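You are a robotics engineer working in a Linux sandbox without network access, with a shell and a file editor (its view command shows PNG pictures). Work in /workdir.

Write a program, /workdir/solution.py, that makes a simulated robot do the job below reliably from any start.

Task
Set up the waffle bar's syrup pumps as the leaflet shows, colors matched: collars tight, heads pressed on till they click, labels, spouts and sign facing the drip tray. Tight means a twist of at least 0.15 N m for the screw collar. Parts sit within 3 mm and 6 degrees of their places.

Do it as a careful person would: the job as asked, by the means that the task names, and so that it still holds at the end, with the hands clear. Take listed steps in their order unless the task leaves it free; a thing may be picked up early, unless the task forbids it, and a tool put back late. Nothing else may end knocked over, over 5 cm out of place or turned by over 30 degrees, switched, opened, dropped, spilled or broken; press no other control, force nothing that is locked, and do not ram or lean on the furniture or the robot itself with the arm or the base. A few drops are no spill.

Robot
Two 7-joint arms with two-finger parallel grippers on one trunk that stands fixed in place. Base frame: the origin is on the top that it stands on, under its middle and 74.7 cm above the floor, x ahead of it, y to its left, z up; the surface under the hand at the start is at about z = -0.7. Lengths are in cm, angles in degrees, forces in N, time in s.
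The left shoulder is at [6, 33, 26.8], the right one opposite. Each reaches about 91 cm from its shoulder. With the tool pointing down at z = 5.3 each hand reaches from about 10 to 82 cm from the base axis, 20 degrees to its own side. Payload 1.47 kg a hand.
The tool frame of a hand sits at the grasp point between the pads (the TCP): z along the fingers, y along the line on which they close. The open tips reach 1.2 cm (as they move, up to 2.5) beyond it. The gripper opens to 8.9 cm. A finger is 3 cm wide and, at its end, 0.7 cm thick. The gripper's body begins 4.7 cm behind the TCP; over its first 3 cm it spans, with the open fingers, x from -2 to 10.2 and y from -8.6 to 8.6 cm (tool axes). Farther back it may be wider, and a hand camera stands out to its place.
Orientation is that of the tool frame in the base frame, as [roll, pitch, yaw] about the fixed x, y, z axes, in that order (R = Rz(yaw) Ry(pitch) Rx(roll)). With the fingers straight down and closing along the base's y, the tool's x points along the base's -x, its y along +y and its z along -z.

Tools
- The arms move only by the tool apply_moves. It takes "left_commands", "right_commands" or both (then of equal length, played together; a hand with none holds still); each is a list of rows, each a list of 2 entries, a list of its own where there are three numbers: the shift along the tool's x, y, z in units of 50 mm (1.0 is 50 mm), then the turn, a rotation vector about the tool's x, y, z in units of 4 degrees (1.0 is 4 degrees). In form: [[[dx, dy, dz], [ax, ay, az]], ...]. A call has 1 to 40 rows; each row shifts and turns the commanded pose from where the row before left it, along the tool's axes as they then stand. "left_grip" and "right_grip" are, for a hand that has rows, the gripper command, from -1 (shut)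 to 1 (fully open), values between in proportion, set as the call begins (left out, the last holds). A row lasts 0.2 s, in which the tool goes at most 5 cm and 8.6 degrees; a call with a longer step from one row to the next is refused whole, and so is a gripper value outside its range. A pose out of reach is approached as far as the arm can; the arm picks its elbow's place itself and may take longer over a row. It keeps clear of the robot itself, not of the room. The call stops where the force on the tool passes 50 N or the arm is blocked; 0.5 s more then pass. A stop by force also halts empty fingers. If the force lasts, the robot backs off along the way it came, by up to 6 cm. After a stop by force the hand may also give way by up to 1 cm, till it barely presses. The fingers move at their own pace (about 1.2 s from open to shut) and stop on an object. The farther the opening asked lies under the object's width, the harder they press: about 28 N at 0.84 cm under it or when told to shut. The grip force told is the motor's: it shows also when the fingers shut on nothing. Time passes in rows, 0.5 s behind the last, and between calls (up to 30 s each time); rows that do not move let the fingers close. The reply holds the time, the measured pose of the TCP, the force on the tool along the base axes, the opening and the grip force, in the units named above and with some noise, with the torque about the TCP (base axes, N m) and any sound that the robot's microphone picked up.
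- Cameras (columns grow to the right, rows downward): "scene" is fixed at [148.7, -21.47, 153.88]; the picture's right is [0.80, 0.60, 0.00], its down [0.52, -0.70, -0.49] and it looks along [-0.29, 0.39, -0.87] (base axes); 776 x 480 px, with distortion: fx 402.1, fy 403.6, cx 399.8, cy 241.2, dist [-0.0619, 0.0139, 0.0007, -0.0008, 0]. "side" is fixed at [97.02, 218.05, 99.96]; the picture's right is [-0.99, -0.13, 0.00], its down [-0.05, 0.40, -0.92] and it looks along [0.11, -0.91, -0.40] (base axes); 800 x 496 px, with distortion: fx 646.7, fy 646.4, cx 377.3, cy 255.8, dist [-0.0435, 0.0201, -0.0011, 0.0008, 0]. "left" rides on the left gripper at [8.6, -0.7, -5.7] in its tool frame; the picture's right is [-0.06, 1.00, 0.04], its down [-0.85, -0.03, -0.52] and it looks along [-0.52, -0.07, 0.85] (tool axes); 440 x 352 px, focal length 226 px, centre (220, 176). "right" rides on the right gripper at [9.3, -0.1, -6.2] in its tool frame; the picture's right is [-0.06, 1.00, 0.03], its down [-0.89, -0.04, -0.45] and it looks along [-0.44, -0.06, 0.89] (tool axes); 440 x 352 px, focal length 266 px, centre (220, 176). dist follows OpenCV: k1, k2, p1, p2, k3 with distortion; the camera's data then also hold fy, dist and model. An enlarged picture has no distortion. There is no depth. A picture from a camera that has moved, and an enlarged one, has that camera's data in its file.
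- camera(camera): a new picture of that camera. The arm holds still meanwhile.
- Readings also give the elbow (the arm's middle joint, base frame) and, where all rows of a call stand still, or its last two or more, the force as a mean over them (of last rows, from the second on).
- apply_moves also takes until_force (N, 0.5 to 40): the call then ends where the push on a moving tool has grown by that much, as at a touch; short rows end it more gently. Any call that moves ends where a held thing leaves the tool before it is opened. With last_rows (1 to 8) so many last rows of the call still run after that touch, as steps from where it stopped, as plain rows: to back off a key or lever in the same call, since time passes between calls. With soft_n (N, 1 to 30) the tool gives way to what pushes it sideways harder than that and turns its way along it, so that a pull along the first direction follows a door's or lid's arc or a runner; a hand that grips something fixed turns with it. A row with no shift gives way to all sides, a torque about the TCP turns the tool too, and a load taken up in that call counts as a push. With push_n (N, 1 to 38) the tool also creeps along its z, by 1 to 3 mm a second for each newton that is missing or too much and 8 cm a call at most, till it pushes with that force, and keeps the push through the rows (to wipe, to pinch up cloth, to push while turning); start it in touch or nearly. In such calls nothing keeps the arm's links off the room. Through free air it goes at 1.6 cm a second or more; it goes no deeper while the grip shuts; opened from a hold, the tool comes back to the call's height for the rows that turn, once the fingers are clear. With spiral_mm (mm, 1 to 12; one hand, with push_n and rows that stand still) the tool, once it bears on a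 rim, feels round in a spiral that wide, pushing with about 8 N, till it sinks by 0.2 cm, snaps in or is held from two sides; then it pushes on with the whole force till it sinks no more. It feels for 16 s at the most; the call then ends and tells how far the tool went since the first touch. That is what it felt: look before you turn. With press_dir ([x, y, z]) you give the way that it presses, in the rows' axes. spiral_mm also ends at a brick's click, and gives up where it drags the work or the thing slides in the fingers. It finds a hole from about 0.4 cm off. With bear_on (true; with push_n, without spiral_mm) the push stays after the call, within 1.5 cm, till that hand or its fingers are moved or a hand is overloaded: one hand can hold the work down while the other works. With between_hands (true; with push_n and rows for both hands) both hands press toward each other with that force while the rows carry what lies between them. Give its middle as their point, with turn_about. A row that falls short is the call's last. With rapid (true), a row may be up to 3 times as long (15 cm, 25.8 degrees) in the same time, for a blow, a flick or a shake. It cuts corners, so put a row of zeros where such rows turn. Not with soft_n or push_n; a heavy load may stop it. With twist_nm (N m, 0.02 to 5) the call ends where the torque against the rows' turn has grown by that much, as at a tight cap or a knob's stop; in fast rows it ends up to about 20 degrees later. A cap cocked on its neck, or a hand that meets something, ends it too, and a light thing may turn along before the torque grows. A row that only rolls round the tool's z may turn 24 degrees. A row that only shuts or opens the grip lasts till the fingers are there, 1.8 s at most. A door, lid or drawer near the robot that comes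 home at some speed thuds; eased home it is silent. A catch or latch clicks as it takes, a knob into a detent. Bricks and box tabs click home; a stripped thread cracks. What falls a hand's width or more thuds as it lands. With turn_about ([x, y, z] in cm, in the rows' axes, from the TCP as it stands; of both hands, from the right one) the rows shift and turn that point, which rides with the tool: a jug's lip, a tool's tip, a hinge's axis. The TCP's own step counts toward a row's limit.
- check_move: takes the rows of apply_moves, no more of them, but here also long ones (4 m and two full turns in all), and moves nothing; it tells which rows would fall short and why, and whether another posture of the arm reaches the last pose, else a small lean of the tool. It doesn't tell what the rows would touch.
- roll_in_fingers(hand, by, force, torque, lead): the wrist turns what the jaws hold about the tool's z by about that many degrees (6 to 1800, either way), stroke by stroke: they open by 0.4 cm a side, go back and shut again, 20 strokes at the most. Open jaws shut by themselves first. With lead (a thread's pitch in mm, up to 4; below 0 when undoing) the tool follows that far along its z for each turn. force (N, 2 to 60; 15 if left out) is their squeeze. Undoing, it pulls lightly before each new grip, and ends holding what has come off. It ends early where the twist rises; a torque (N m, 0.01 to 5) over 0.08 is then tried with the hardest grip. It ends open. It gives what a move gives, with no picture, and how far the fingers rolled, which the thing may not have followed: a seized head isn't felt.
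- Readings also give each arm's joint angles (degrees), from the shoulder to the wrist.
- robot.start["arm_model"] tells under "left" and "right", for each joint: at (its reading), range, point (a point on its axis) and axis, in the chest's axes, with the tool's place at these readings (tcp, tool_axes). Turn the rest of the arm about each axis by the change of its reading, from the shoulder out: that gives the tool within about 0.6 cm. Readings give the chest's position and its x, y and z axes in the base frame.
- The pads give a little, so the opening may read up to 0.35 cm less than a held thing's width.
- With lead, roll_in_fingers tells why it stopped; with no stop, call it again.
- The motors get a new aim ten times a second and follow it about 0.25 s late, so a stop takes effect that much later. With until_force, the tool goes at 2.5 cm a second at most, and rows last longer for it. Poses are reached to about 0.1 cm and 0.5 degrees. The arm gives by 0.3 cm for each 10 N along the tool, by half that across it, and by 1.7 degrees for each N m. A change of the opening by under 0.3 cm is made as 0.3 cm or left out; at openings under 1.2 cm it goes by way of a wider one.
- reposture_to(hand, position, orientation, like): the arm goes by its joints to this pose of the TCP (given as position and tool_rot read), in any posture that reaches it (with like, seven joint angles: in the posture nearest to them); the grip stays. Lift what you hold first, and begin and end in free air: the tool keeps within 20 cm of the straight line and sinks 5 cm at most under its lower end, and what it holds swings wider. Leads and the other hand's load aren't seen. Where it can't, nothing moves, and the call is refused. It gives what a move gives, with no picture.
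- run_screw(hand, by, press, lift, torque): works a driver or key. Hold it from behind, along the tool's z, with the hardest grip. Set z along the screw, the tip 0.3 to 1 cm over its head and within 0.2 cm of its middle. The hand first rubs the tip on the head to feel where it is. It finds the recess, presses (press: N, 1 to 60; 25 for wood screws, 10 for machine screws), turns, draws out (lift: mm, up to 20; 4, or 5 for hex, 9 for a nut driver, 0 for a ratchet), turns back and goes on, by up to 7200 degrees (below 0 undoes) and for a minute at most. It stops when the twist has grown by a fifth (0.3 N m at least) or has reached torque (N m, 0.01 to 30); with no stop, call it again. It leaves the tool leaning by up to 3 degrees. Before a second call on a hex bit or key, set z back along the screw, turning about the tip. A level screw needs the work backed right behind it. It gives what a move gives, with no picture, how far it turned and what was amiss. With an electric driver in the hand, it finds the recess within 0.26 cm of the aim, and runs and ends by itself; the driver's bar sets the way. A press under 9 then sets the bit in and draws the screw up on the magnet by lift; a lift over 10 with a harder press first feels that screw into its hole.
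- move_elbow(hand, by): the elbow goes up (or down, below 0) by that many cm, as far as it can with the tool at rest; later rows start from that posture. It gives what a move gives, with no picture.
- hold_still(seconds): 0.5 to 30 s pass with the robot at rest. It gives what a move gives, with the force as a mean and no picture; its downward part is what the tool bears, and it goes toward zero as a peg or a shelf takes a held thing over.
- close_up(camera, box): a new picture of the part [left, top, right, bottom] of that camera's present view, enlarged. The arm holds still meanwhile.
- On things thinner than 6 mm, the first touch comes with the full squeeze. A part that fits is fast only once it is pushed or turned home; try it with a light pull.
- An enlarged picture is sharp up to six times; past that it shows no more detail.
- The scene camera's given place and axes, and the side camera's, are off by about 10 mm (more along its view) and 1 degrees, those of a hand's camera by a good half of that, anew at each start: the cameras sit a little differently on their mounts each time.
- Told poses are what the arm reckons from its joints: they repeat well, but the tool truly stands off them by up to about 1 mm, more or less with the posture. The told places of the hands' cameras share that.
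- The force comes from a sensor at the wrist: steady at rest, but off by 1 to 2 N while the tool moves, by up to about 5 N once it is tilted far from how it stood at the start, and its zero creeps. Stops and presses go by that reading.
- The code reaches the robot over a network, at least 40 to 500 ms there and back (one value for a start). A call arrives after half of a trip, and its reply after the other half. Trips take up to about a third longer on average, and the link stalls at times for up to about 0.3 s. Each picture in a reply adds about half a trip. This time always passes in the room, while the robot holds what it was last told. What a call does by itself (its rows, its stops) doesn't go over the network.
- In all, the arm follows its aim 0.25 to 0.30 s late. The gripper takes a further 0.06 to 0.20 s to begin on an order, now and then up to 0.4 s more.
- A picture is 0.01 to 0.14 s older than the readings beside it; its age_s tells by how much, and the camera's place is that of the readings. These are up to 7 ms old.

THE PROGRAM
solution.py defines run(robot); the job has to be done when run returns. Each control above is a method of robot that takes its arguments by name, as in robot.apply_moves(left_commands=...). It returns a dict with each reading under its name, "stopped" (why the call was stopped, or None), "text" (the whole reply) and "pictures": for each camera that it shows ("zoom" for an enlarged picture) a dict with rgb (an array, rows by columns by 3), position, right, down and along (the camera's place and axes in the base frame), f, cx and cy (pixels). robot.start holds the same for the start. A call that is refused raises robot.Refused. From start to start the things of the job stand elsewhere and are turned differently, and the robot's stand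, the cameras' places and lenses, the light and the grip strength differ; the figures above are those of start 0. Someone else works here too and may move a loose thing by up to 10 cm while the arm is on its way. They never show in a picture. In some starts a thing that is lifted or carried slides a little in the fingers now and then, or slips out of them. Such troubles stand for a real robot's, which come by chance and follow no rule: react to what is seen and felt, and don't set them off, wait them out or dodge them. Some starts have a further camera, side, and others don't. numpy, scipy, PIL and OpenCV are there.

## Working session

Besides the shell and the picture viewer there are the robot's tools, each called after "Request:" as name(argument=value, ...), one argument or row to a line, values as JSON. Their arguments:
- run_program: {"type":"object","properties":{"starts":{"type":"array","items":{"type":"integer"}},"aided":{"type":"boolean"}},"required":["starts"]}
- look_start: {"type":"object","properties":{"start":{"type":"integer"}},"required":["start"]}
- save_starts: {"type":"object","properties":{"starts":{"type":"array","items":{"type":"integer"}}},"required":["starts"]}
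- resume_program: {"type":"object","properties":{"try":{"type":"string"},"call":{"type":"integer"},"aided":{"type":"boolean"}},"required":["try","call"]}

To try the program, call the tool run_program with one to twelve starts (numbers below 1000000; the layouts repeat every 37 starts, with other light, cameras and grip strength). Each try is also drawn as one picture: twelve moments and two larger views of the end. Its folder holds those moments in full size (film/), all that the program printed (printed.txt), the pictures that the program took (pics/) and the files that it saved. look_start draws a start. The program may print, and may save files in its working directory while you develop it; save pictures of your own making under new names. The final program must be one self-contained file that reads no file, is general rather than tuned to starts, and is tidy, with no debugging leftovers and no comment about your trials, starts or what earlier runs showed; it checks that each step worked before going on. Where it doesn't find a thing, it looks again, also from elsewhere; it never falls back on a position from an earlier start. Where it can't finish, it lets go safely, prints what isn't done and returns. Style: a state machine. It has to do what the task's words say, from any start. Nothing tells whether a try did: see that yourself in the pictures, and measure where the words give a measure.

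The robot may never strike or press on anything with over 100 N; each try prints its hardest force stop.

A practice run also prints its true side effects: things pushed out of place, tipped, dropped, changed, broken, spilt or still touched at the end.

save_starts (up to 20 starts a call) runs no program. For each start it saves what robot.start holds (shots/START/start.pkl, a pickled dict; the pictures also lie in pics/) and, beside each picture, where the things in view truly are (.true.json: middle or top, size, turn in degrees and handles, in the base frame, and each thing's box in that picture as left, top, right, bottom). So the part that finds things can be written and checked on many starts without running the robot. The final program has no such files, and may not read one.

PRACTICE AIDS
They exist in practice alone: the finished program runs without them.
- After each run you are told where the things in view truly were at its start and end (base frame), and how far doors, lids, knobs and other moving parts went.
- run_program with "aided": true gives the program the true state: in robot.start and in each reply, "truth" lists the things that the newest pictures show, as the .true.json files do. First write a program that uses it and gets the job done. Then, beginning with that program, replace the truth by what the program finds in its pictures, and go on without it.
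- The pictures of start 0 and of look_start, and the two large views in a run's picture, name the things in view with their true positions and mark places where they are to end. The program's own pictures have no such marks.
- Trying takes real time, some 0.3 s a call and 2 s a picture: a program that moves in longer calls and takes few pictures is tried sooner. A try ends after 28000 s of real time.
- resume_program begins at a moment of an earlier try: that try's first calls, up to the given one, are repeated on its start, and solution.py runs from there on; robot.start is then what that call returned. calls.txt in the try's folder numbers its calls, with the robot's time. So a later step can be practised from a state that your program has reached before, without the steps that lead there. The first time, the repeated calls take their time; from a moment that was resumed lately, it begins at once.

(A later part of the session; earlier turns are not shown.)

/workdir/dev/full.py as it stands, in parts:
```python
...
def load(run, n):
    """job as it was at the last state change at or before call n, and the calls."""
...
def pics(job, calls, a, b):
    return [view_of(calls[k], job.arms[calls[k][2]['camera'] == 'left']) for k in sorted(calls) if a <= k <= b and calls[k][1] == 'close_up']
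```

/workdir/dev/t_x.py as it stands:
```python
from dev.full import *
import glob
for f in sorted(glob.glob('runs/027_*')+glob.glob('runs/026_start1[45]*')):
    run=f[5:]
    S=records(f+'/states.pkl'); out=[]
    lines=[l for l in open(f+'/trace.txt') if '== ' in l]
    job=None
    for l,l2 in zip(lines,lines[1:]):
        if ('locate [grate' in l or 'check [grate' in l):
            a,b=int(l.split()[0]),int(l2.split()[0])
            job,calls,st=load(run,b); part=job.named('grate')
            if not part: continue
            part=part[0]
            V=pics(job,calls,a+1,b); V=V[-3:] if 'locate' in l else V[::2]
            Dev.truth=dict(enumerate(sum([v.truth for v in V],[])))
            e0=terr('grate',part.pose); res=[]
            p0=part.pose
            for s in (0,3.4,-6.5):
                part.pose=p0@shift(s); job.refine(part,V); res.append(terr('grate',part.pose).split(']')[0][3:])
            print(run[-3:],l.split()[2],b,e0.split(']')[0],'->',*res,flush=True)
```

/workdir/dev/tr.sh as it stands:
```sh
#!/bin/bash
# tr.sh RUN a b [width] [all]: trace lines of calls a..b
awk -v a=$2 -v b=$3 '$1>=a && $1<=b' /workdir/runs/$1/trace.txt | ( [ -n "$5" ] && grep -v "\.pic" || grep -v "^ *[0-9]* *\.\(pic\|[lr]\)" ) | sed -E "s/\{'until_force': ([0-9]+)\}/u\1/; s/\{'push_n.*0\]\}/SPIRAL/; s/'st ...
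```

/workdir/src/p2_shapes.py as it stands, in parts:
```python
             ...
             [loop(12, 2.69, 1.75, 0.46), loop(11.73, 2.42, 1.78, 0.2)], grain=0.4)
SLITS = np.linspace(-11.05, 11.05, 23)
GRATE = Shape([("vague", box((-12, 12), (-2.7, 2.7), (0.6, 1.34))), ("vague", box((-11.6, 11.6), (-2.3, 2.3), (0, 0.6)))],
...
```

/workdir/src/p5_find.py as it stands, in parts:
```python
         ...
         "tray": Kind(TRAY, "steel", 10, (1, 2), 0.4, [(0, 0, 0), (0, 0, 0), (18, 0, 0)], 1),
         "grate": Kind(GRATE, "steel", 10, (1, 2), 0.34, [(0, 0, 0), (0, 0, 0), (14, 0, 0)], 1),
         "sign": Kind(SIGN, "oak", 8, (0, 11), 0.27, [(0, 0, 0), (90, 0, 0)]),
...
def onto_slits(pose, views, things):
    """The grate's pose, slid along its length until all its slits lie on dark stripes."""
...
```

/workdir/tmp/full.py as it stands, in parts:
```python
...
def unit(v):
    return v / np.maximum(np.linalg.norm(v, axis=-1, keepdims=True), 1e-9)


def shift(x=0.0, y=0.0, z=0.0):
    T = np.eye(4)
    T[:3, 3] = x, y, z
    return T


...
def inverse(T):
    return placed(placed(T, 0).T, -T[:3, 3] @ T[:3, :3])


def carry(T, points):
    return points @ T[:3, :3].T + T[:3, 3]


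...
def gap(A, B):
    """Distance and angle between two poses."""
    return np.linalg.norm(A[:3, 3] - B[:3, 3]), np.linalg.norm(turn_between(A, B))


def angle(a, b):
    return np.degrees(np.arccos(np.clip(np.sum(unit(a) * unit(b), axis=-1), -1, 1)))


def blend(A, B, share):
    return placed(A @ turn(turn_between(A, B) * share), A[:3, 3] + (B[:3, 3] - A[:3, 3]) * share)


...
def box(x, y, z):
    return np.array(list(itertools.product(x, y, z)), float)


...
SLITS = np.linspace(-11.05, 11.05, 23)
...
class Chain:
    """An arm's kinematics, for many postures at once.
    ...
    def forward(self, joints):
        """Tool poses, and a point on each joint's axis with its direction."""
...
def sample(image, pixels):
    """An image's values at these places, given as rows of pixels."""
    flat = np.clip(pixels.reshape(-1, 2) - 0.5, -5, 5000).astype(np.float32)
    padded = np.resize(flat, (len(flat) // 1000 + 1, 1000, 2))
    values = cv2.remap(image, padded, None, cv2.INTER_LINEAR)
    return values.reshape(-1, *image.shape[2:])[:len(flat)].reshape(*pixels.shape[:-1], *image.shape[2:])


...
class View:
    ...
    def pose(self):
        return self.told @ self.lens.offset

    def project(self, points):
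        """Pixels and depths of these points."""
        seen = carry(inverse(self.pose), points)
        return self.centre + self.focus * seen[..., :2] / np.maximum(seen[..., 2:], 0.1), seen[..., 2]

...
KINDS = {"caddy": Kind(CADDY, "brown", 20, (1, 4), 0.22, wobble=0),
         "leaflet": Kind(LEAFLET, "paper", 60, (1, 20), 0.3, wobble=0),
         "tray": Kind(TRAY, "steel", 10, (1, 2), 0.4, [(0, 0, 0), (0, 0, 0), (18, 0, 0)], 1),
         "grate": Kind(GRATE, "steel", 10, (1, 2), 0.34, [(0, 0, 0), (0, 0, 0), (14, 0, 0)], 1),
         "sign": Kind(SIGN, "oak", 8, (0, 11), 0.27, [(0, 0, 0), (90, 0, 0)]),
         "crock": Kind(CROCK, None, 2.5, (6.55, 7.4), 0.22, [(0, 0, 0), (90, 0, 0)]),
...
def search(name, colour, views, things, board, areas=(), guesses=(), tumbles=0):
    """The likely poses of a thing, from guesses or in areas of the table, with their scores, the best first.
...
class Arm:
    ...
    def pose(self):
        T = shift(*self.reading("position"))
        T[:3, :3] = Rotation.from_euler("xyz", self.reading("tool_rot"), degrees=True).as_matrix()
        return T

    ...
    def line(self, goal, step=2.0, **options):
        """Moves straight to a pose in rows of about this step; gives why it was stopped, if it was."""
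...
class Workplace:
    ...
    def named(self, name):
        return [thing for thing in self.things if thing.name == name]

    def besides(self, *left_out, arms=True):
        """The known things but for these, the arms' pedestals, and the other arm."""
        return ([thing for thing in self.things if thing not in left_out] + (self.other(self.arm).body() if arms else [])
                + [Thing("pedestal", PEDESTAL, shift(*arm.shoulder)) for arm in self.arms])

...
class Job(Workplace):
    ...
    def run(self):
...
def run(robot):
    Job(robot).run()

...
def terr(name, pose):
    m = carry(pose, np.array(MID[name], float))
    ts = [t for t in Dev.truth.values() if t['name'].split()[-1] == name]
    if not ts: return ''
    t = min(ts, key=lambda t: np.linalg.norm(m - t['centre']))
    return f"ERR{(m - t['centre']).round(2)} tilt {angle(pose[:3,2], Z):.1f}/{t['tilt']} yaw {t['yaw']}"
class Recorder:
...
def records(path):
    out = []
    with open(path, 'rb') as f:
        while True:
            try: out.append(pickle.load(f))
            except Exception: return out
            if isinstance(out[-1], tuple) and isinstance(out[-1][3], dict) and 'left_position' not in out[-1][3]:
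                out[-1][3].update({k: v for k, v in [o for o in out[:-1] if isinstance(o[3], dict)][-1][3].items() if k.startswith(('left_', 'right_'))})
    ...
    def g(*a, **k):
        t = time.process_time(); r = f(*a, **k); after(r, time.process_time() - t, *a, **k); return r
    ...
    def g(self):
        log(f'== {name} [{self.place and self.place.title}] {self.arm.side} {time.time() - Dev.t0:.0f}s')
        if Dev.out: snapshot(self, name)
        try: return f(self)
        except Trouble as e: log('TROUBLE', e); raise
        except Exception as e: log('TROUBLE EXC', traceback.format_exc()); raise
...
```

View /workdir/tmp/m.png

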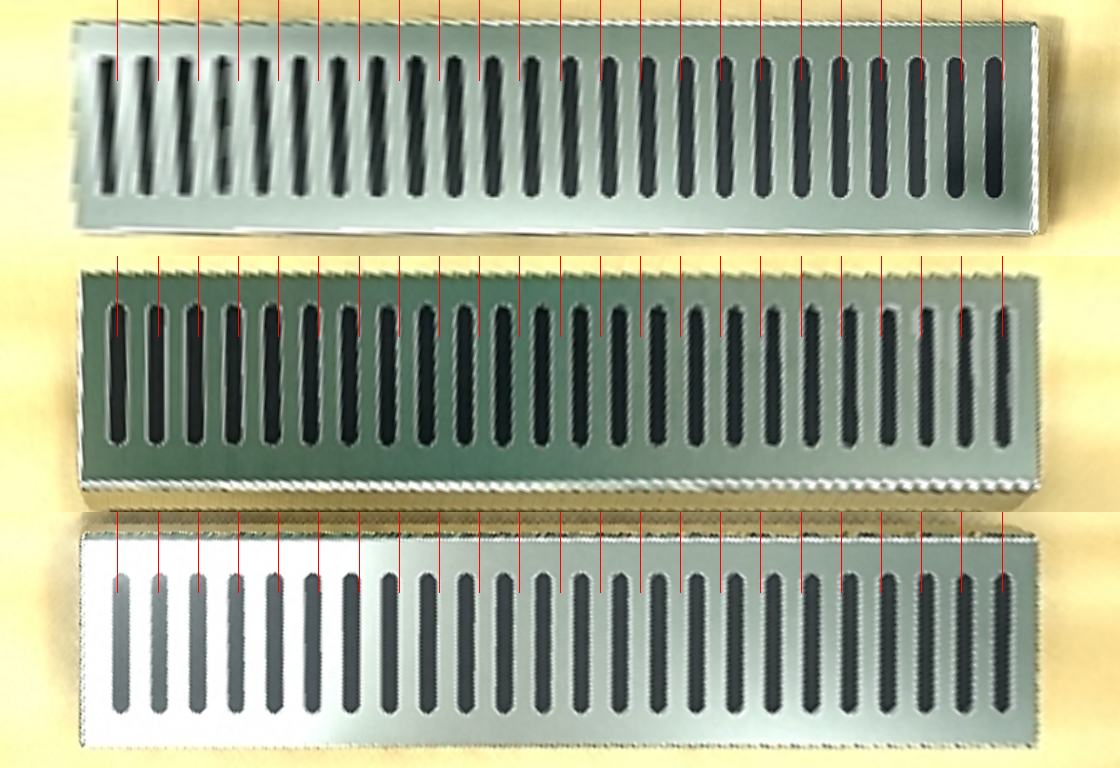

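```bash
cd /workdir && sed -i 's/SLITS = np.linspace(-11.05, 11.05, 23)/SLITS = np.linspace(-11.04, 11.04, 24)/' src/p2_shapes.py && python - <<'E'
s=open('dev/t_x.py').read()
s=s.replace("            print(run[-3:],l.split()[2],b,e0.split(']')[0],'->',*res,flush=True)","""            sc=search('grate',None,V,job.besides(part),job.board,(),[part.pose])[0][0]
            st=search('tray',None,V,job.besides(part),job.board,(),[part.pose])[0][0]
            print(run[-3:],l.split()[2],b,'->',*sorted(set(res)),round(sc*KINDS['grate'].par,2),round(st,2),flush=True)""").replace("res.append(terr('grate',part.pose).split(']')[0][3:])","res.append(str([round(float(x),1)+0 for x in terr('grate',part.pose).split(']')[0][4:].split()]))")
open('dev/t_x.py','w').write(s)
E
OMP_NUM_THREADS=1 python -m dev.t_x | paste - - 
```

```text
149 locate 76 -> [0.0, -0.1, -0.1] 0.44 0.58	149 check 104 -> [-0.1, 0.0, -0.1] 0.46 0.65
150 locate 77 -> [0.1, 0.0, 0.1] 0.52 0.62	150 check 105 -> [0.1, 0.0, 0.1] 0.48 0.66
151 locate 82 -> [-0.1, 0.0, 0.0] 0.42 0.67	151 check 110 -> [-0.1, 0.1, 0.1] 0.39 0.69
156 locate 77 -> [0.0, 0.0, 0.0] 0.46 0.72	156 check 105 -> [-0.1, -0.1, 0.0] 0.43 0.8
158 locate 161 -> [0.0, 0.1, -0.1] 0.42 0.67	158 check 189 -> [-0.1, 0.1, 0.0] 0.44 0.73
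196 locate 94 -> [-0.1, 0.0, -0.1] [-0.1, 0.1, -0.1] 0.43 0.73	196 check 122 -> [-0.1, 0.0, -0.1] 0.51 0.96
196 locate 128 -> [-0.1, 0.1, 0.0] 0.38 0.82	196 check 155 -> [-0.2, -0.1, -0.1] 0.43 0.85
197 locate 76 -> [-0.1, 0.0, 0.0] 0.44 0.53	197 locate 94 -> [-0.1, -0.1, 0.0] [-0.1, -1.9, 0.0] 0.36 0.67
197 locate 132 -> [-0.1, -0.2, 0.0] [-0.1, 0.0, 0.0] 0.41 0.62	197 locate 164 -> [-0.1, 0.0, 0.0] 0.43 0.63
197 check 191 -> [-0.1, 0.1, -0.1] 0.44 0.67	197 locate 197 -> [-0.1, 0.0, 0.0] 0.4 0.7
197 check 225 -> [-0.1, 0.0, -0.1] 0.48 0.68	197 locate 231 -> [-0.2, 0.0, 0.0] 0.41 0.76
197 check 259 -> [-0.1, 0.1, 0.0] 0.45 0.65	197 locate 808 -> [-0.1, 0.2, -0.1] [-0.2, -1.7, -0.1] 0.34 0.59
197 locate 826 -> [-0.1, 0.0, 0.1] [-0.2, -0.1, -0.2] 0.23 0.52	198 locate 126 -> [-0.1, -0.1, 0.1] 0.43 0.56
198 check 154 -> [-0.1, 0.0, 0.1] 0.47 0.65	200 locate 76 -> [0.0, 0.0, 0.0] 0.45 0.56
200 check 104 -> [-0.1, 0.0, 0.1] 0.46 0.71	201 locate 81 -> [-0.1, -0.1, -0.1] 0.47 0.6
201 check 109 -> [-0.1, 0.0, 0.0] 0.51 0.81	201 locate 115 -> [-0.1, -0.1, 0.0] 0.44 0.83
201 check 142 -> [-0.2, -0.1, 0.1] 0.49 0.75	201 locate 148 -> [-0.2, -0.1, 0.1] [-0.2, -0.2, -0.1] 0.39 0.71
201 locate 154 -> [-0.1, -0.1, 0.1] 0.38 0.84	201 check 182 -> [-0.1, 0.0, 0.1] 0.41 0.76
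204 locate 195 -> [0.0, -0.1, 0.0] [0.1, -0.2, 0.0] 0.45 0.65	204 check 223 -> [-0.1, -0.1, 0.0] 0.48 0.64
205 locate 78 -> [0.1, -0.1, -0.1] 0.45 0.67	205 locate 102 -> [0.0, 0.0, -0.1] 0.45 0.66
205 locate 126 -> [0.0, 0.0, -0.1] 0.46 0.67	205 locate 153 -> [0.1, 0.0, -0.1] 0.48 0.6
205 locate 177 -> [0.0, -0.1, -0.1] 0.45 0.7	205 locate 201 -> [0.0, -0.1, -0.1] 0.45 0.64
205 locate 225 -> [0.0, 0.0, -0.1] 0.46 0.68	205 locate 249 -> [0.1, -0.1, -0.1] 0.44 0.65
206 locate 76 -> [-0.1, 0.0, 0.0] 0.48 0.67	206 locate 94 -> [0.0, 0.0, 0.0] [0.0, 0.2, 0.0] 0.56 0.75
206 check 122 -> [-0.1, 0.0, 0.1] 0.51 0.73	206 locate 134 -> [0.0, 0.0, 0.2] 0.49 0.85
206 check 162 -> [0.0, 0.1, 0.1] 0.54 0.75	206 locate 168 -> [0.0, 0.1, 0.1] 0.42 0.71
206 check 200 -> [0.0, 0.1, 0.1] 0.49 0.61	207 locate 81 -> [0.0, 0.0, 0.0] [0.0, 0.1, 0.0] 0.38 0.54
207 check 109 -> [-0.1, 0.1, 0.1] 0.43 0.67	208 locate 77 -> [0.0, 0.1, -0.1] 0.47 0.74
208 check 105 -> [0.0, 0.1, 0.0] 0.49 0.85	209 locate 77 -> [0.0, 0.1, -0.1] 0.44 0.68
209 check 105 -> [-0.1, 0.0, 0.0] 0.42 0.87	210 locate 77 -> [0.0, 0.0, 0.0] [0.0, 0.1, 0.0] 0.41 0.68
210 locate 95 -> [0.1, -0.1, 0.0] 0.39 0.66	210 check 123 -> [0.0, -0.1, 0.1] 0.46 0.82
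210 locate 129 -> [0.0, -0.1, 0.1] 0.44 0.78	210 check 157 -> [0.0, -0.2, 0.1] 0.45 0.8
```

```bash
cd /workdir && sed -i 's/"grate": Kind(GRATE, "steel", 10, (1, 2), 0.34/"grate": Kind(GRATE, "steel", 10, (1, 2), 0.42/' src/p5_find.py && cat > dev/t_y.py <<'E'
from dev.full import *
cols=[]
for n in (94,808):
    job,calls,st=load('027_start197',n); part=job.named('grate')[0]; V=pics(job,calls,n-7,n)[-3:]
    along=np.arange(-18,18,0.05); ims=[]
    for v in V:
        P=carry(part.pose,box(along,np.arange(-3.2,3.2,.05),[1.35])).reshape(len(along),-1,3)
        im=np.ascontiguousarray(sample(v.rgb,v.project(P)[0]).transpose(1,0,2))
        for s in SLITS: cv2.line(im,(int((s+18)*20),0),(int((s+18)*20),40),(255,0,0))
        ims.append(im)
    cols.append(np.vstack(ims))
    for s in (0,.5,3.4,-6.5): print((inverse(part.pose)@onto_slits(part.pose@shift(s),V,job.besides(part)))[:3,3])
cv2.imwrite('tmp/m.png',np.hstack(cols)[...,::-1])
E
python -m dev.t_y; dev/tr.sh 027_start197 790 826 200
```

```text
[-3.65  0.    0.  ]
[-3.65  0.    0.  ]
[-3.65  0.    0.  ]
[-3.65  0.    0.  ]
[0.2 0.  0. ]
[0.2 0.  0. ]
[0.2 0.  0. ]
[0.2 0.  0. ]
 796 caddy 2 share 0.52 [-0.06 0.02] 0.1 stray 0.09 
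 796 search sign [1.07] [43.61 7.94 1.73] z[-0.01 0. 1. ] yaw83.7 ERR[-0.01 -0.05 -0.07] tilt 0.3/0 yaw 85.0 0.1s
 796 refine sign [43.56 7.95 1.73] z[-0. 0. 1.] yaw83.6 ERR[-0.04 -0.05 -0.07] tilt 0.0/0 yaw 85.0
 796 marked [43.56 7.95 1.73] z[-0. 0. 1.] yaw83.6 True
 796 misfit [0.01 0.04 0.91]
 796 == choose [sign] right 2745s
 796 == inspect [sign] right 2745s
 802 caddy 3 share 0.58 [-0.06 0.08] 0.1 stray 0.12 ERR[-0.1 0.02 -0.02] tilt 0.0/0 yaw 84.0
 802 fit inspect 3 share 0.49 [0.18 -0.01 0.29] 2.7
 802 fit inspect 3 share 0.53 [0.43 0.11 0.1 ] 1.8
 802 fit inspect 3 share 0.64 [-0.13 0.2 -0.02] 1.8
 802 fit inspect 3 share 0.66 [-0.07 -0.05 0.04] 0.3
 802 fit inspect 3 share 0.69 [-0.02 -0.06 0.06] 0.8
 802 fit inspect 3 share 0.61 [-0.03 0.08 -0. ] 0.1
 802 fit inspect 3 share 0.58 [-0.05 0.02 -0. ] 0.1
 802 fit inspect 3 share 0.74 [-0.03 -0.03 -0. ] 0.1
 802 fit inspect 3 share 0.75 [0.04 0.13 0.02] 0.6
 802 fit inspect 3 share 0.64 [0.1 0.1 -0.01] 0.9
 802 fit inspect 3 share 0.65 [0.18 0.11 -0.01] 1.0
 802 fit inspect 3 share 0.45 [0.05 0.17 0.12] 1.1
 802 fit inspect 3 share 0.55 [0.08 0.21 0.09] 0.9
 802 fit inspect 3 share 0.51 [0.08 0.18 0.06] 1.2
 802 fit inspect 3 share 0.51 [-0.05 0.01 -0. ] 0.9
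 802 == choose [sign] right 2759s
 802 == locate [grate] right 2759s
 808 search grate [0.81, 0.33, 0.22, 0.1] [49.99 -9.54 1.65] z[0.01 -0.03 1. ] yaw84.5 ERR[-0.01 0.04 -0.25] tilt 1.7/0 yaw 84.0 6.4s
 808 refine grate [49.99 -9.53 1.66] z[0.01 -0.03 1. ] yaw84.5 ERR[-0.01 0.05 -0.24] tilt 1.6/0 yaw 84.0
 808 misfit [0.21 0.54 1.59]
 808 == plan [grate] right 2776s
 808 plan_pick right 14.5 [50.45 -5.12 4.58] z[-0.01 0.03 -1. ] yaw-95.5 6.1000000000000005 3.4s
 808 == pick [grate] right 2779s
 812 fit pick 1 share 0.41 [0.02 0.18 -0.01] 0.8
 812 fit pick 3 share 0.52 [0. -0. -0.] 0.0
 812 refine grate [49.98 -9.52 1.67] z[0.01 -0.02 1. ] yaw84.7 ERR[-0.02 0.07 -0.23] tilt 1.3/0 yaw 84.0
 815 !r apply 14 u5 [50.49, -5.1, 5.01] [179.4, 1.5, -95.2] F [-1.0, -0.3, 1.5] w 6.09 {'TOUCH'}
 815 TROUBLE the fingers met something
 815 == recover [grate] right 2806s
 817 == choose [grate] right 2815s
 817 == locate [grate] right 2815s
 826 search grate [0.72, 0.27, 0.07, 0.06] [49.68 -9.54 1.47] z[0.06 0.04 1. ] yaw85.9 ERR[-0.28 0.09 -0.44] tilt 4.3/0 yaw 84.0 12.5s
 826 refine grate [49.79 -9.63 1.64] z[0.04 0.03 1. ] yaw85.3 ERR[-0.18 -0.01 -0.26] tilt 2.7/0 yaw 84.0
 826 misfit [0.14 0.68 2.76]
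 826 == plan [grate] right 2848s
 826 plan_pick right inf None None 3.7s
 826 plan_pick left inf None None 3.4s
 826 plan_pick right 8.3 [45.86 -9.78 3.34] z[-0.04 -0.03 -1. ] yaw85.3 7.6000000000000005 5.0s
 826 plan_pick right inf None None 4.8s
 826 plan_pick left inf None None 4.6s
 826 plan_pick right inf None None 4.7s
 826 plan_pick left inf None None 4.7s
 826 TROUBLE there is no way to grasp the part
 826 == recover [grate] right 2879s
 826 == choose [grate] right 2879s
 826 == finish [grate] right 2879s
```

View /workdir/tmp/m.png

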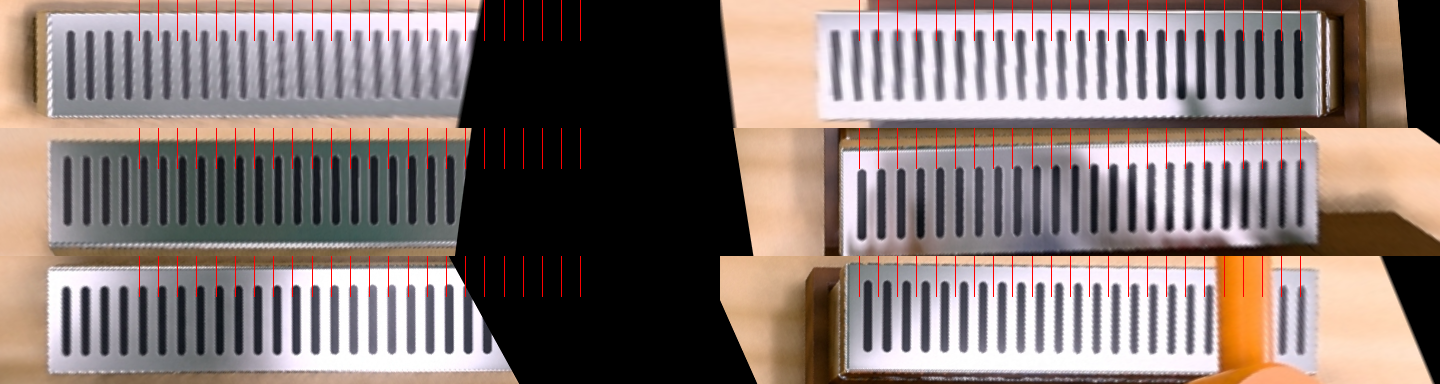

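```bash
cd /workdir; dev/tr.sh 027_start198 286 337 210; grep -h REFUSED runs/02[5-7]*/trace.txt | cut -c1-170 | sort -k4 | uniq -f1 | head -30
```

```text
 288 caddy 2 share 0.60 [0.09 0.03] 0.5 stray 0.26 
 288 search barrel [1.06] [42.77 -13.25 3.5 ] z[-0.01 0. 1. ] yaw45.0 ERR[0.05 -0.03 0.1 ] tilt 0.3/0 yaw -41.0 0.1s
 288 refine barrel [42.74 -13.23 3.5 ] z[-0. 0. 1.] yaw45.0 ERR[0.04 -0.03 0.1 ] tilt 0.0/0 yaw -41.0
 288 misfit [0.03 0.03 0. ]
 288 == choose [orange barrel] left 1101s
 288 == locate [blue barrel] left 1101s
 294 search barrel [1.41, 0.33, 0.27, 0.15] [34.62 17.1 -0.02] z[0.84 0.51 0.18] yaw119.5 ERR[0.02 -0.02 0.02] tilt 79.4/79 yaw 142.0 0.9s
 294 refine barrel [34.63 17.1 -0.02] z[0.84 0.51 0.18] yaw119.5 ERR[0.02 -0.01 0.02] tilt 79.4/79 yaw 142.0
 294 misfit [24.75 12.16 79.35]
 294 == plan [blue barrel] left 1117s
 294 plan_pick left inf None None 3.7s
 294 plan_pick right inf None None 0.8s
 294 plan_pick left 2.7 [50.76 1.04 3.3 ] z[-0.36 -0.21 -0.91] yaw-148.8 3.6 3.4s
 294 plan_pick left 6.6 [37.75 18.97 2.63] z[0.04 0.03 -1. ] yaw31.1 3.8000000000000003 5.9s
 294 == pick [blue barrel] left 1131s
 298 fit pick 1 share 0.47 [-0.02 -0. 0. ] 0.1
 298 fit pick 3 share 0.52 [-0. -0. -0.] 2.5
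 298 refine barrel [34.62 17.1 -0.01] z[0.84 0.51 0.18] yaw-147.3 ERR[0.01 -0.02 0.03] tilt 79.4/79 yaw 142.0
 303 fit __init__ 1 share 0.37 [-0.02 -0.02 0. ] 0.4
 304 == put_down [blue barrel] left 1155s
 308 !l apply 21 u4 [64.35, 6.68, 2.77] [-179.7, -2.6, 31.1] F [-0.2, 1.3, 0.1] w 1.56 {'TOUCH'}
 310 == choose [blue barrel] left 1179s
 310 == locate [blue barrel] left 1179s
 318 search barrel [1.73, 0.34, 0.07] [61.1 4.7 0.21] z[0.85 0.51 0.15] yaw-144.2 ERR[0.02 -0.02 0.1 ] tilt 81.1/81 yaw 138.0 0.7s
 318 refine barrel [61.1 4.7 0.21] z[0.85 0.51 0.15] yaw-144.2 ERR[0.02 -0.02 0.1 ] tilt 81.1/81 yaw 138.0
 318 misfit [25.34 12.25 81.13]
 318 == plan [blue barrel] left 1194s
 318 plan_pick left 6.2 [68.74 9.72 3.17] z[-0.12 -0.34 -0.93] yaw-155.6 3.6 3.2s
 318 == pick [blue barrel] left 1197s
 322 fit pick 1 share 0.62 [-0.02 0.08 -0. ] 0.1
 322 fit pick 3 share 0.58 [0. 0. 0.] 0.7
 322 refine barrel [61.1 4.72 0.2 ] z[0.85 0.5 0.16] yaw-147.3 ERR[0.03 -0. 0.09] tilt 81.1/81 yaw 138.0
 327 fit __init__ 1 share 0.58 [0.03 0.04 0.04] 0.2
 328 == carry_over [blue barrel] left 1217s
 330 REFUSED reposture_to {} [44.1 -3.7 25. ] [16. 29. 5. 91. 53. 97. 53.] it found no way there; nothing moved
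 332 REFUSED reposture_to {} [44.1 -3.7 25. ] [16. 29. 5. 91. 53. 97. 53.] it found no way there; nothing moved
 334 REFUSED reposture_to {} [44.1 -3.7 30. ] [16. 26. 5. 87. 54. 101. 57.] it found no way there; nothing moved
 336 REFUSED reposture_to {} [44.1 -3.7 36. ] [16. 24. 5. 81. 56. 106. 64.] it found no way there; nothing moved
 336 TROUBLE the left arm has no free way
 336 == recover [blue barrel] left 1227s
 336 == put_down [blue barrel] left 1227s
 314    REFUSED reposture_to {} [39.   1.4 25.5] [  17.   31.    4.   93.   53.  110. -134.] it found no way there; nothing moved
 347    REFUSED reposture_to {} [40.1  1.6 22.1] [ 55.  -5.  -1. 131. -38.  45. -96.] it found no way there; nothing moved
 294    REFUSED reposture_to {} [41.7  9.2 25.7] [  18.   -2.  -14.  131.   63.   82. -130.] it found no way there; nothing moved
 271    REFUSED reposture_to {} [42.5 -9.8 21.5] [  20.   25.    7.  110.   76.   79. -133.] it found no way there; nothing moved
 273    REFUSED reposture_to {} [42.5 -9.8 25.5] [  21.   21.    6.  109.   75.   81. -129.] it found no way there; nothing moved
 275    REFUSED reposture_to {} [42.5 -9.8 30.5] [  21.   16.    5.  107.   75.   83. -123.] it found no way there; nothing moved
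 330    REFUSED reposture_to {} [44.1 -3.7 25. ] [16. 29.  5. 91. 53. 97. 53.] it found no way there; nothing moved
 334    REFUSED reposture_to {} [44.1 -3.7 30. ] [ 16.  26.   5.  87.  54. 101.  57.] it found no way there; nothing moved
 336    REFUSED reposture_to {} [44.1 -3.7 36. ] [ 16.  24.   5.  81.  56. 106.  64.] it found no way there; nothing moved
 454    REFUSED reposture_to {} [44.2 -3.7 24.9] [16. 29.  5. 91. 53. 97. 53.] it found no way there; nothing moved
 424    REFUSED reposture_to {} [44.2 -3.7 25. ] [16. 29.  5. 91. 53. 97. 53.] it found no way there; nothing moved
 458    REFUSED reposture_to {} [44.2 -3.7 29.9] [ 16.  26.   5.  87.  54. 101.  57.] it found no way there; nothing moved
 428    REFUSED reposture_to {} [44.2 -3.7 30. ] [ 16.  26.   5.  87.  54. 101.  57.] it found no way there; nothing moved
 459    REFUSED reposture_to {} [44.2 -3.7 42.9] [ 15.  25.   6.  71.  58. 111.  72.] it found no way there; nothing moved
 429    REFUSED reposture_to {} [44.2 -3.7 43. ] [ 15.  25.   6.  71.  58. 111.  72.] it found no way there; nothing moved
```

```bash
cd /workdir && cat > dev/t_y.py <<'E'
from dev.full import *
import glob
acc=[]
for f in sorted(glob.glob('runs/02[67]_*')):
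    C=records(f+'/calls.pkl'); r0=C[0][3]
    ch={s:Chain(r0['arm_model'][s],r0['chest position'],r0['chest axes']) for s in ('left','right')}
    last=r0
    for n,name,kw,r in C[1:]:
        if name=='reposture_to':
            s=kw['hand']; a=np.array(last[s+'_joint angles']); b=np.array(kw['like'])
            T,P,A=ch[s].forward(np.linspace(a,b,21)); p=T[:,:3,3]
            d=unit(p[-1]-p[0]); t=np.clip((p-p[0])@d,0,np.linalg.norm(p[-1]-p[0]))
            dev=np.linalg.norm(p-p[0]-t[:,None]*d,axis=1).max(); sink=min(p[0,2],p[-1,2])-p[:,2].min()
            dev2=np.linalg.norm(p-np.linspace(p[0],p[-1],21),axis=1).max()
            o='left' if s=='right' else 'right'
            row=(f[-3:],n,round(dev,1),round(dev2,1),round(sink,1),a.round().tolist(),b.round().tolist(),p[0].round().tolist(),round(gap(T[0],T[-1])[1]),round(angle(T[0,:3,2],T[-1,:3,2])),round(angle(T[0,2,:3],T[-1,2,:3])),last[s+'_gripper_width'])
            if isinstance(r,str): print('REF',*row)
            else: acc.append(row)
        if isinstance(r,dict): last=r
for k in (2,4,9,10):
    print(k)
    for row in sorted([r for r in acc if r[-1]<6],key=lambda r:-r[k])[:4]: print('ok',*row)
E
python -m dev.t_y | sed 's/\.0\b//g'
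```

```text
REF 151 314 6.7 7 3.3 [68, 37, 0, 70, -15, 79, 2] [17, 31, 4, 93, 53, 110, -134] [34, 23, 20] 115 90 82 1.4
REF 151 316 6.2 6.8 4.8 [68, 37, 1, 64, -15, 85, 0] [17, 31, 4, 93, 53, 110, -134] [34, 23, 23] 115 90 82 1.4
REF 175 271 1.4 1.6 0 [11, -27, 1, 156, 9, 50, 98] [20, 25, 7, 110, 76, 79, -133] [36, 25, 15] 157 69 82 1.39
REF 175 273 1.2 1.2 0 [10, -30, 1, 152, 8, 58, 99] [21, 21, 6, 109, 75, 81, -129] [36, 25, 19] 157 69 82 1.39
REF 175 275 1.2 1.3 0 [10, -33, 1, 146, 8, 66, 100] [21, 16, 5, 107, 75, 83, -123] [36, 25, 23] 157 69 82 1.39
REF 198 330 2 2 0 [10, 48, 6, 63, 18, 73, -145] [16, 29, 5, 91, 53, 97, 53] [69, 10, 14] 160 47 81 1.4
REF 198 332 1.9 2 0 [10, 47, 6, 58, 17, 78, -143] [16, 29, 5, 91, 53, 97, 53] [69, 10, 18] 160 47 81 1.4
REF 198 334 1.9 2 0 [10, 47, 7, 52, 16, 84, -141] [16, 26, 5, 87, 54, 101, 57] [69, 10, 22] 160 47 81 1.4
REF 198 336 2 2 0 [10, 50, 7, 40, 16, 92, -139] [16, 24, 5, 81, 56, 106, 64] [69, 10, 26] 160 47 81 1.4
REF 198 424 1.9 1.9 0 [12, 50, 7, 59, 17, 73, -142] [16, 29, 5, 91, 53, 97, 53] [69, 7, 14] 160 46 81 1.4
REF 198 426 1.9 1.9 0 [12, 49, 7, 54, 16, 79, -140] [16, 29, 5, 91, 53, 97, 53] [69, 7, 19] 160 46 81 1.4
REF 198 428 1.8 1.9 0 [12, 50, 8, 47, 16, 85, -138] [16, 26, 5, 87, 54, 101, 57] [69, 7, 22] 160 46 81 1.4
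REF 198 429 2 2 0 [12, 50, 8, 47, 16, 85, -138] [15, 25, 6, 71, 58, 111, 72] [69, 7, 22] 160 46 81 1.4
REF 198 454 1.8 1.8 0 [12, 50, 6, 60, 18, 73, -143] [16, 29, 5, 91, 53, 97, 53] [69, 7, 14] 160 46 81 1.4
REF 198 456 1.8 1.9 0 [12, 49, 7, 54, 17, 79, -141] [16, 29, 5, 91, 53, 97, 53] [69, 7, 19] 159 46 81 1.4
REF 198 458 1.8 1.8 0 [12, 50, 7, 47, 16, 86, -139] [16, 26, 5, 87, 54, 101, 57] [69, 7, 22] 160 46 81 1.4
REF 198 459 2 2 0 [12, 50, 7, 47, 16, 86, -139] [15, 25, 6, 71, 58, 111, 72] [69, 7, 22] 160 46 81 1.4
REF 198 484 1.9 1.9 0 [12, 50, 7, 60, 17, 73, -142] [16, 29, 5, 91, 53, 97, 53] [69, 7, 15] 160 46 82 1.4
REF 198 486 1.9 1.9 0 [12, 49, 8, 55, 16, 78, -140] [16, 29, 5, 91, 53, 97, 53] [69, 7, 19] 160 46 82 1.4
REF 198 488 1.8 1.9 0 [12, 49, 8, 48, 16, 85, -138] [16, 26, 5, 87, 54, 101, 57] [69, 7, 23] 160 46 81 1.4
REF 198 489 2 2 0 [12, 49, 8, 48, 16, 85, -138] [15, 25, 6, 71, 58, 111, 72] [69, 7, 23] 160 46 81 1.4
REF 206 347 5.2 5.3 0.7 [25, 20, -8, 110, -45, 90, 139] [55, -5, -1, 131, -38, 45, -96] [50, -38, 19] 115 69 90 5.39
REF 209 294 5.2 5.2 0.1 [20, 36, -61, 102, 43, 95, 16] [18, -2, -14, 131, 63, 82, -130] [49, 48, 15] 178 33 97 1.36
REF 209 296 5.2 5.2 0.6 [20, 32, -63, 99, 41, 99, 18] [18, -2, -14, 131, 63, 82, -130] [49, 48, 19] 178 33 97 1.36
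2
ok 151 295 23.1 23.8 0 [70, 42, 0, 70, -15, 76, 4] [-40, -17, -0, 123, 0, 75, -130] [32, 24, 15] 25 16 16 5.56
ok 151 289 22.5 23.2 0 [-38, -17, -2, 122, -1, 74, -129] [71, 40, -3, 72, -13, 74, 2] [36, -58, 30] 25 16 16 4.97
ok 151 304 22.4 23.1 0 [-37, -17, -2, 122, -1, 75, -129] [71, 40, -3, 73, -13, 74, 3] [36, -58, 30] 25 16 16 4.97
ok 198 496 11.5 11.8 0 [10, 50, 8, 59, 16, 74, -143] [-40, -17, -0, 123, -0, 75, -130] [69, 9, 14] 66 22 22 2.6
4
ok 200 494 5.8 7.1 4.9 [1, -4, -8, 128, 85, 96, 69] [-40, -15, 0, 105, -0, 91, 50] [48, -13, 40] 91 90 90 3.17
ok 150 302 8.2 8.2 4.7 [2, 15, 3, 102, 31, 109, 35] [58, -13, 1, 137, -53, 83, -54] [41, 17, 26] 166 109 1 1.4
ok 151 318 6.2 6.6 4.5 [68, 38, 1, 56, -15, 92, -1] [17, 27, 4, 90, 55, 113, -129] [34, 23, 28] 115 90 82 1.4
ok 158 374 6.9 7.2 3.9 [2, 3, -1, 116, -16, 45, -1] [1, 12, 1, 105, 48, 108, 47] [61, 35, 24] 103 85 80 1.4
9
ok 150 302 8.2 8.2 4.7 [2, 15, 3, 102, 31, 109, 35] [58, -13, 1, 137, -53, 83, -54] [41, 17, 26] 166 109 1 1.4
ok 207 227 3 5.3 0.2 [2, -45, 4, 168, -35, 42, 10] [22, 20, 6, 104, 65, 78, 58] [37, 37, 20] 120 97 81 1.4
ok 200 495 4.7 7.1 0 [18, -3, -5, 127, 100, 79, -35] [52, 25, 0, 89, -0, 66, 53] [48, -0, 40] 92 92 92 2.81
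ok 151 318 6.2 6.6 4.5 [68, 38, 1, 56, -15, 92, -1] [17, 27, 4, 90, 55, 113, -129] [34, 23, 28] 115 90 82 1.4
10
ok 198 361 3.9 3.9 0 [-30, 15, 3, 114, 26, 74, -138] [7, 15, 3, 110, 56, 92, 49] [48, 44, 14] 163 36 98 0.75
ok 198 390 3.8 3.8 0 [-31, 11, 2, 120, 29, 70, -136] [8, 5, 2, 125, 65, 80, 51] [47, 44, 14] 169 34 98 1.4
ok 210 312 6.6 6.6 0.2 [5, 37, -47, 92, 55, 87, -134] [11, 12, 3, 120, 63, 82, 47] [58, 50, 15] 155 41 98 1.4
ok 209 298 5.3 5.3 0.4 [20, 29, -63, 95, 38, 103, 21] [18, -6, -14, 128, 62, 85, -123] [49, 48, 23] 178 33 97 1.36
```

```bash
cd /workdir && python - <<'E'
s=open('dev/t_y.py').read()
s=s.replace("row=(f[-3:],n,round(dev,1),round(dev2,1),round(sink,1),","g=T[:,2,:3]; g0,g1=angle(g,g[0]),angle(g,g[-1]); rot=max(min(gap(t,blend(T[0],T[-1],u))[1] for u in np.linspace(0,1,7)) for t in T[::4]) if last[s+'_gripper_width']<6 else 0\n            row=(f[-3:],n,round(g0.max()-g0[-1]),round(np.minimum(g0,g1).max()),round((g0+g1).max()-g0[-1]),round(rot),")
s=s.replace("for k in (2,4,9,10)","for k in (2,3,4,5)").replace("if isinstance(r,str): print('REF',*row)","if isinstance(r,str): n<400 and print('REF',*row)")
open('dev/t_y.py','w').write(s)
E
python -m dev.t_y | sed 's/\.0\b//g'
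```

```text
REF 151 314 0 59 42 37 [68, 37, 0, 70, -15, 79, 2] [17, 31, 4, 93, 53, 110, -134] [34, 23, 20] 115 90 82 1.4
REF 151 316 0 59 41 37 [68, 37, 1, 64, -15, 85, 0] [17, 31, 4, 93, 53, 110, -134] [34, 23, 23] 115 90 82 1.4
REF 175 271 0 56 45 90 [11, -27, 1, 156, 9, 50, 98] [20, 25, 7, 110, 76, 79, -133] [36, 25, 15] 157 69 82 1.39
REF 175 273 0 57 45 88 [10, -30, 1, 152, 8, 58, 99] [21, 21, 6, 109, 75, 81, -129] [36, 25, 19] 157 69 82 1.39
REF 175 275 0 57 45 87 [10, -33, 1, 146, 8, 66, 100] [21, 16, 5, 107, 75, 83, -123] [36, 25, 23] 157 69 82 1.39
REF 198 330 0 64 55 83 [10, 48, 6, 63, 18, 73, -145] [16, 29, 5, 91, 53, 97, 53] [69, 10, 14] 160 47 81 1.4
REF 198 332 0 64 55 82 [10, 47, 6, 58, 17, 78, -143] [16, 29, 5, 91, 53, 97, 53] [69, 10, 18] 160 47 81 1.4
REF 198 334 0 64 55 83 [10, 47, 7, 52, 16, 84, -141] [16, 26, 5, 87, 54, 101, 57] [69, 10, 22] 160 47 81 1.4
REF 198 336 0 64 56 83 [10, 50, 7, 40, 16, 92, -139] [16, 24, 5, 81, 56, 106, 64] [69, 10, 26] 160 47 81 1.4
REF 206 347 0 58 27 107 [25, 20, -8, 110, -45, 90, 139] [55, -5, -1, 131, -38, 45, -96] [50, -38, 19] 115 69 90 5.39
REF 209 294 0 64 36 17 [20, 36, -61, 102, 43, 95, 16] [18, -2, -14, 131, 63, 82, -130] [49, 48, 15] 178 33 97 1.36
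REF 209 296 0 64 36 18 [20, 32, -63, 99, 41, 99, 18] [18, -2, -14, 131, 63, 82, -130] [49, 48, 19] 178 33 97 1.36
2
ok 150 302 17 18 35 22 [2, 15, 3, 102, 31, 109, 35] [58, -13, 1, 137, -53, 83, -54] [41, 17, 26] 166 109 1 1.4
ok 182 647 11 11 21 81 [25, 13, 1, 95, 14, 75, 77] [71, 28, -2, 73, -13, 83, -74] [51, -5, 27] 160 28 0 0.8
ok 156 124 8 8 16 12 [19, -28, -0, 150, -3, 73, -10] [33, -2, 1, 131, 17, 43, 116] [30, -26, 18] 124 26 0 5.4
ok 151 130 6 6 11 10 [17, -41, 0, 156, 0, 80, 1] [24, -25, -1, 149, 17, 50, 105] [25, -27, 19] 108 24 0 5.4
3
ok 210 312 0 66 37 25 [5, 37, -47, 92, 55, 87, -134] [11, 12, 3, 120, 63, 82, 47] [58, 50, 15] 155 41 98 1.4
ok 209 298 0 63 36 18 [20, 29, -63, 95, 38, 103, 21] [18, -6, -14, 128, 62, 85, -123] [49, 48, 23] 178 33 97 1.36
ok 198 390 0 62 32 21 [-31, 11, 2, 120, 29, 70, -136] [8, 5, 2, 125, 65, 80, 51] [47, 44, 14] 169 34 98 1.4
ok 198 361 0 61 31 21 [-30, 15, 3, 114, 26, 74, -138] [7, 15, 3, 110, 56, 92, 49] [48, 44, 14] 163 36 98 0.75
4
ok 175 277 0 58 46 91 [9, -34, 1, 133, 7, 81, 101] [21, 16, 5, 107, 75, 83, -123] [36, 25, 32] 157 69 82 1.39
ok 156 318 0 57 41 86 [-33, 37, 3, 76, 1, 77, -165] [-7, 11, 2, 123, 59, 92, 41] [57, 63, 15] 162 60 81 0.8
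ok 151 318 0 59 40 36 [68, 38, 1, 56, -15, 92, -1] [17, 27, 4, 90, 55, 113, -129] [34, 23, 28] 115 90 82 1.4
ok 210 312 0 66 37 25 [5, 37, -47, 92, 55, 87, -134] [11, 12, 3, 120, 63, 82, 47] [58, 50, 15] 155 41 98 1.4
5
ok 196 654 0 0 1 122 [-8, -33, 2, 160, 1, 53, 138] [50, 15, 0, 105, -0, 60, -109] [34, 36, 15] 55 0 0 2.75
ok 176 548 2 3 4 116 [2, -38, 2, 161, 6, 59, 142] [9, -24, -0, 155, -0, 49, -139] [32, 30, 16] 71 4 4 4.95
ok 176 441 0 0 0 113 [10, 28, -2, 91, 1, 61, 110] [54, 36, 0, 72, 0, 72, -124] [65, 25, 15] 79 0 0 2.77
ok 149 448 0 0 0 112 [11, 23, -1, 100, 1, 56, 101] [55, 21, 0, 98, -0, 62, -132] [62, 24, 14] 80 0 0 2.75
```

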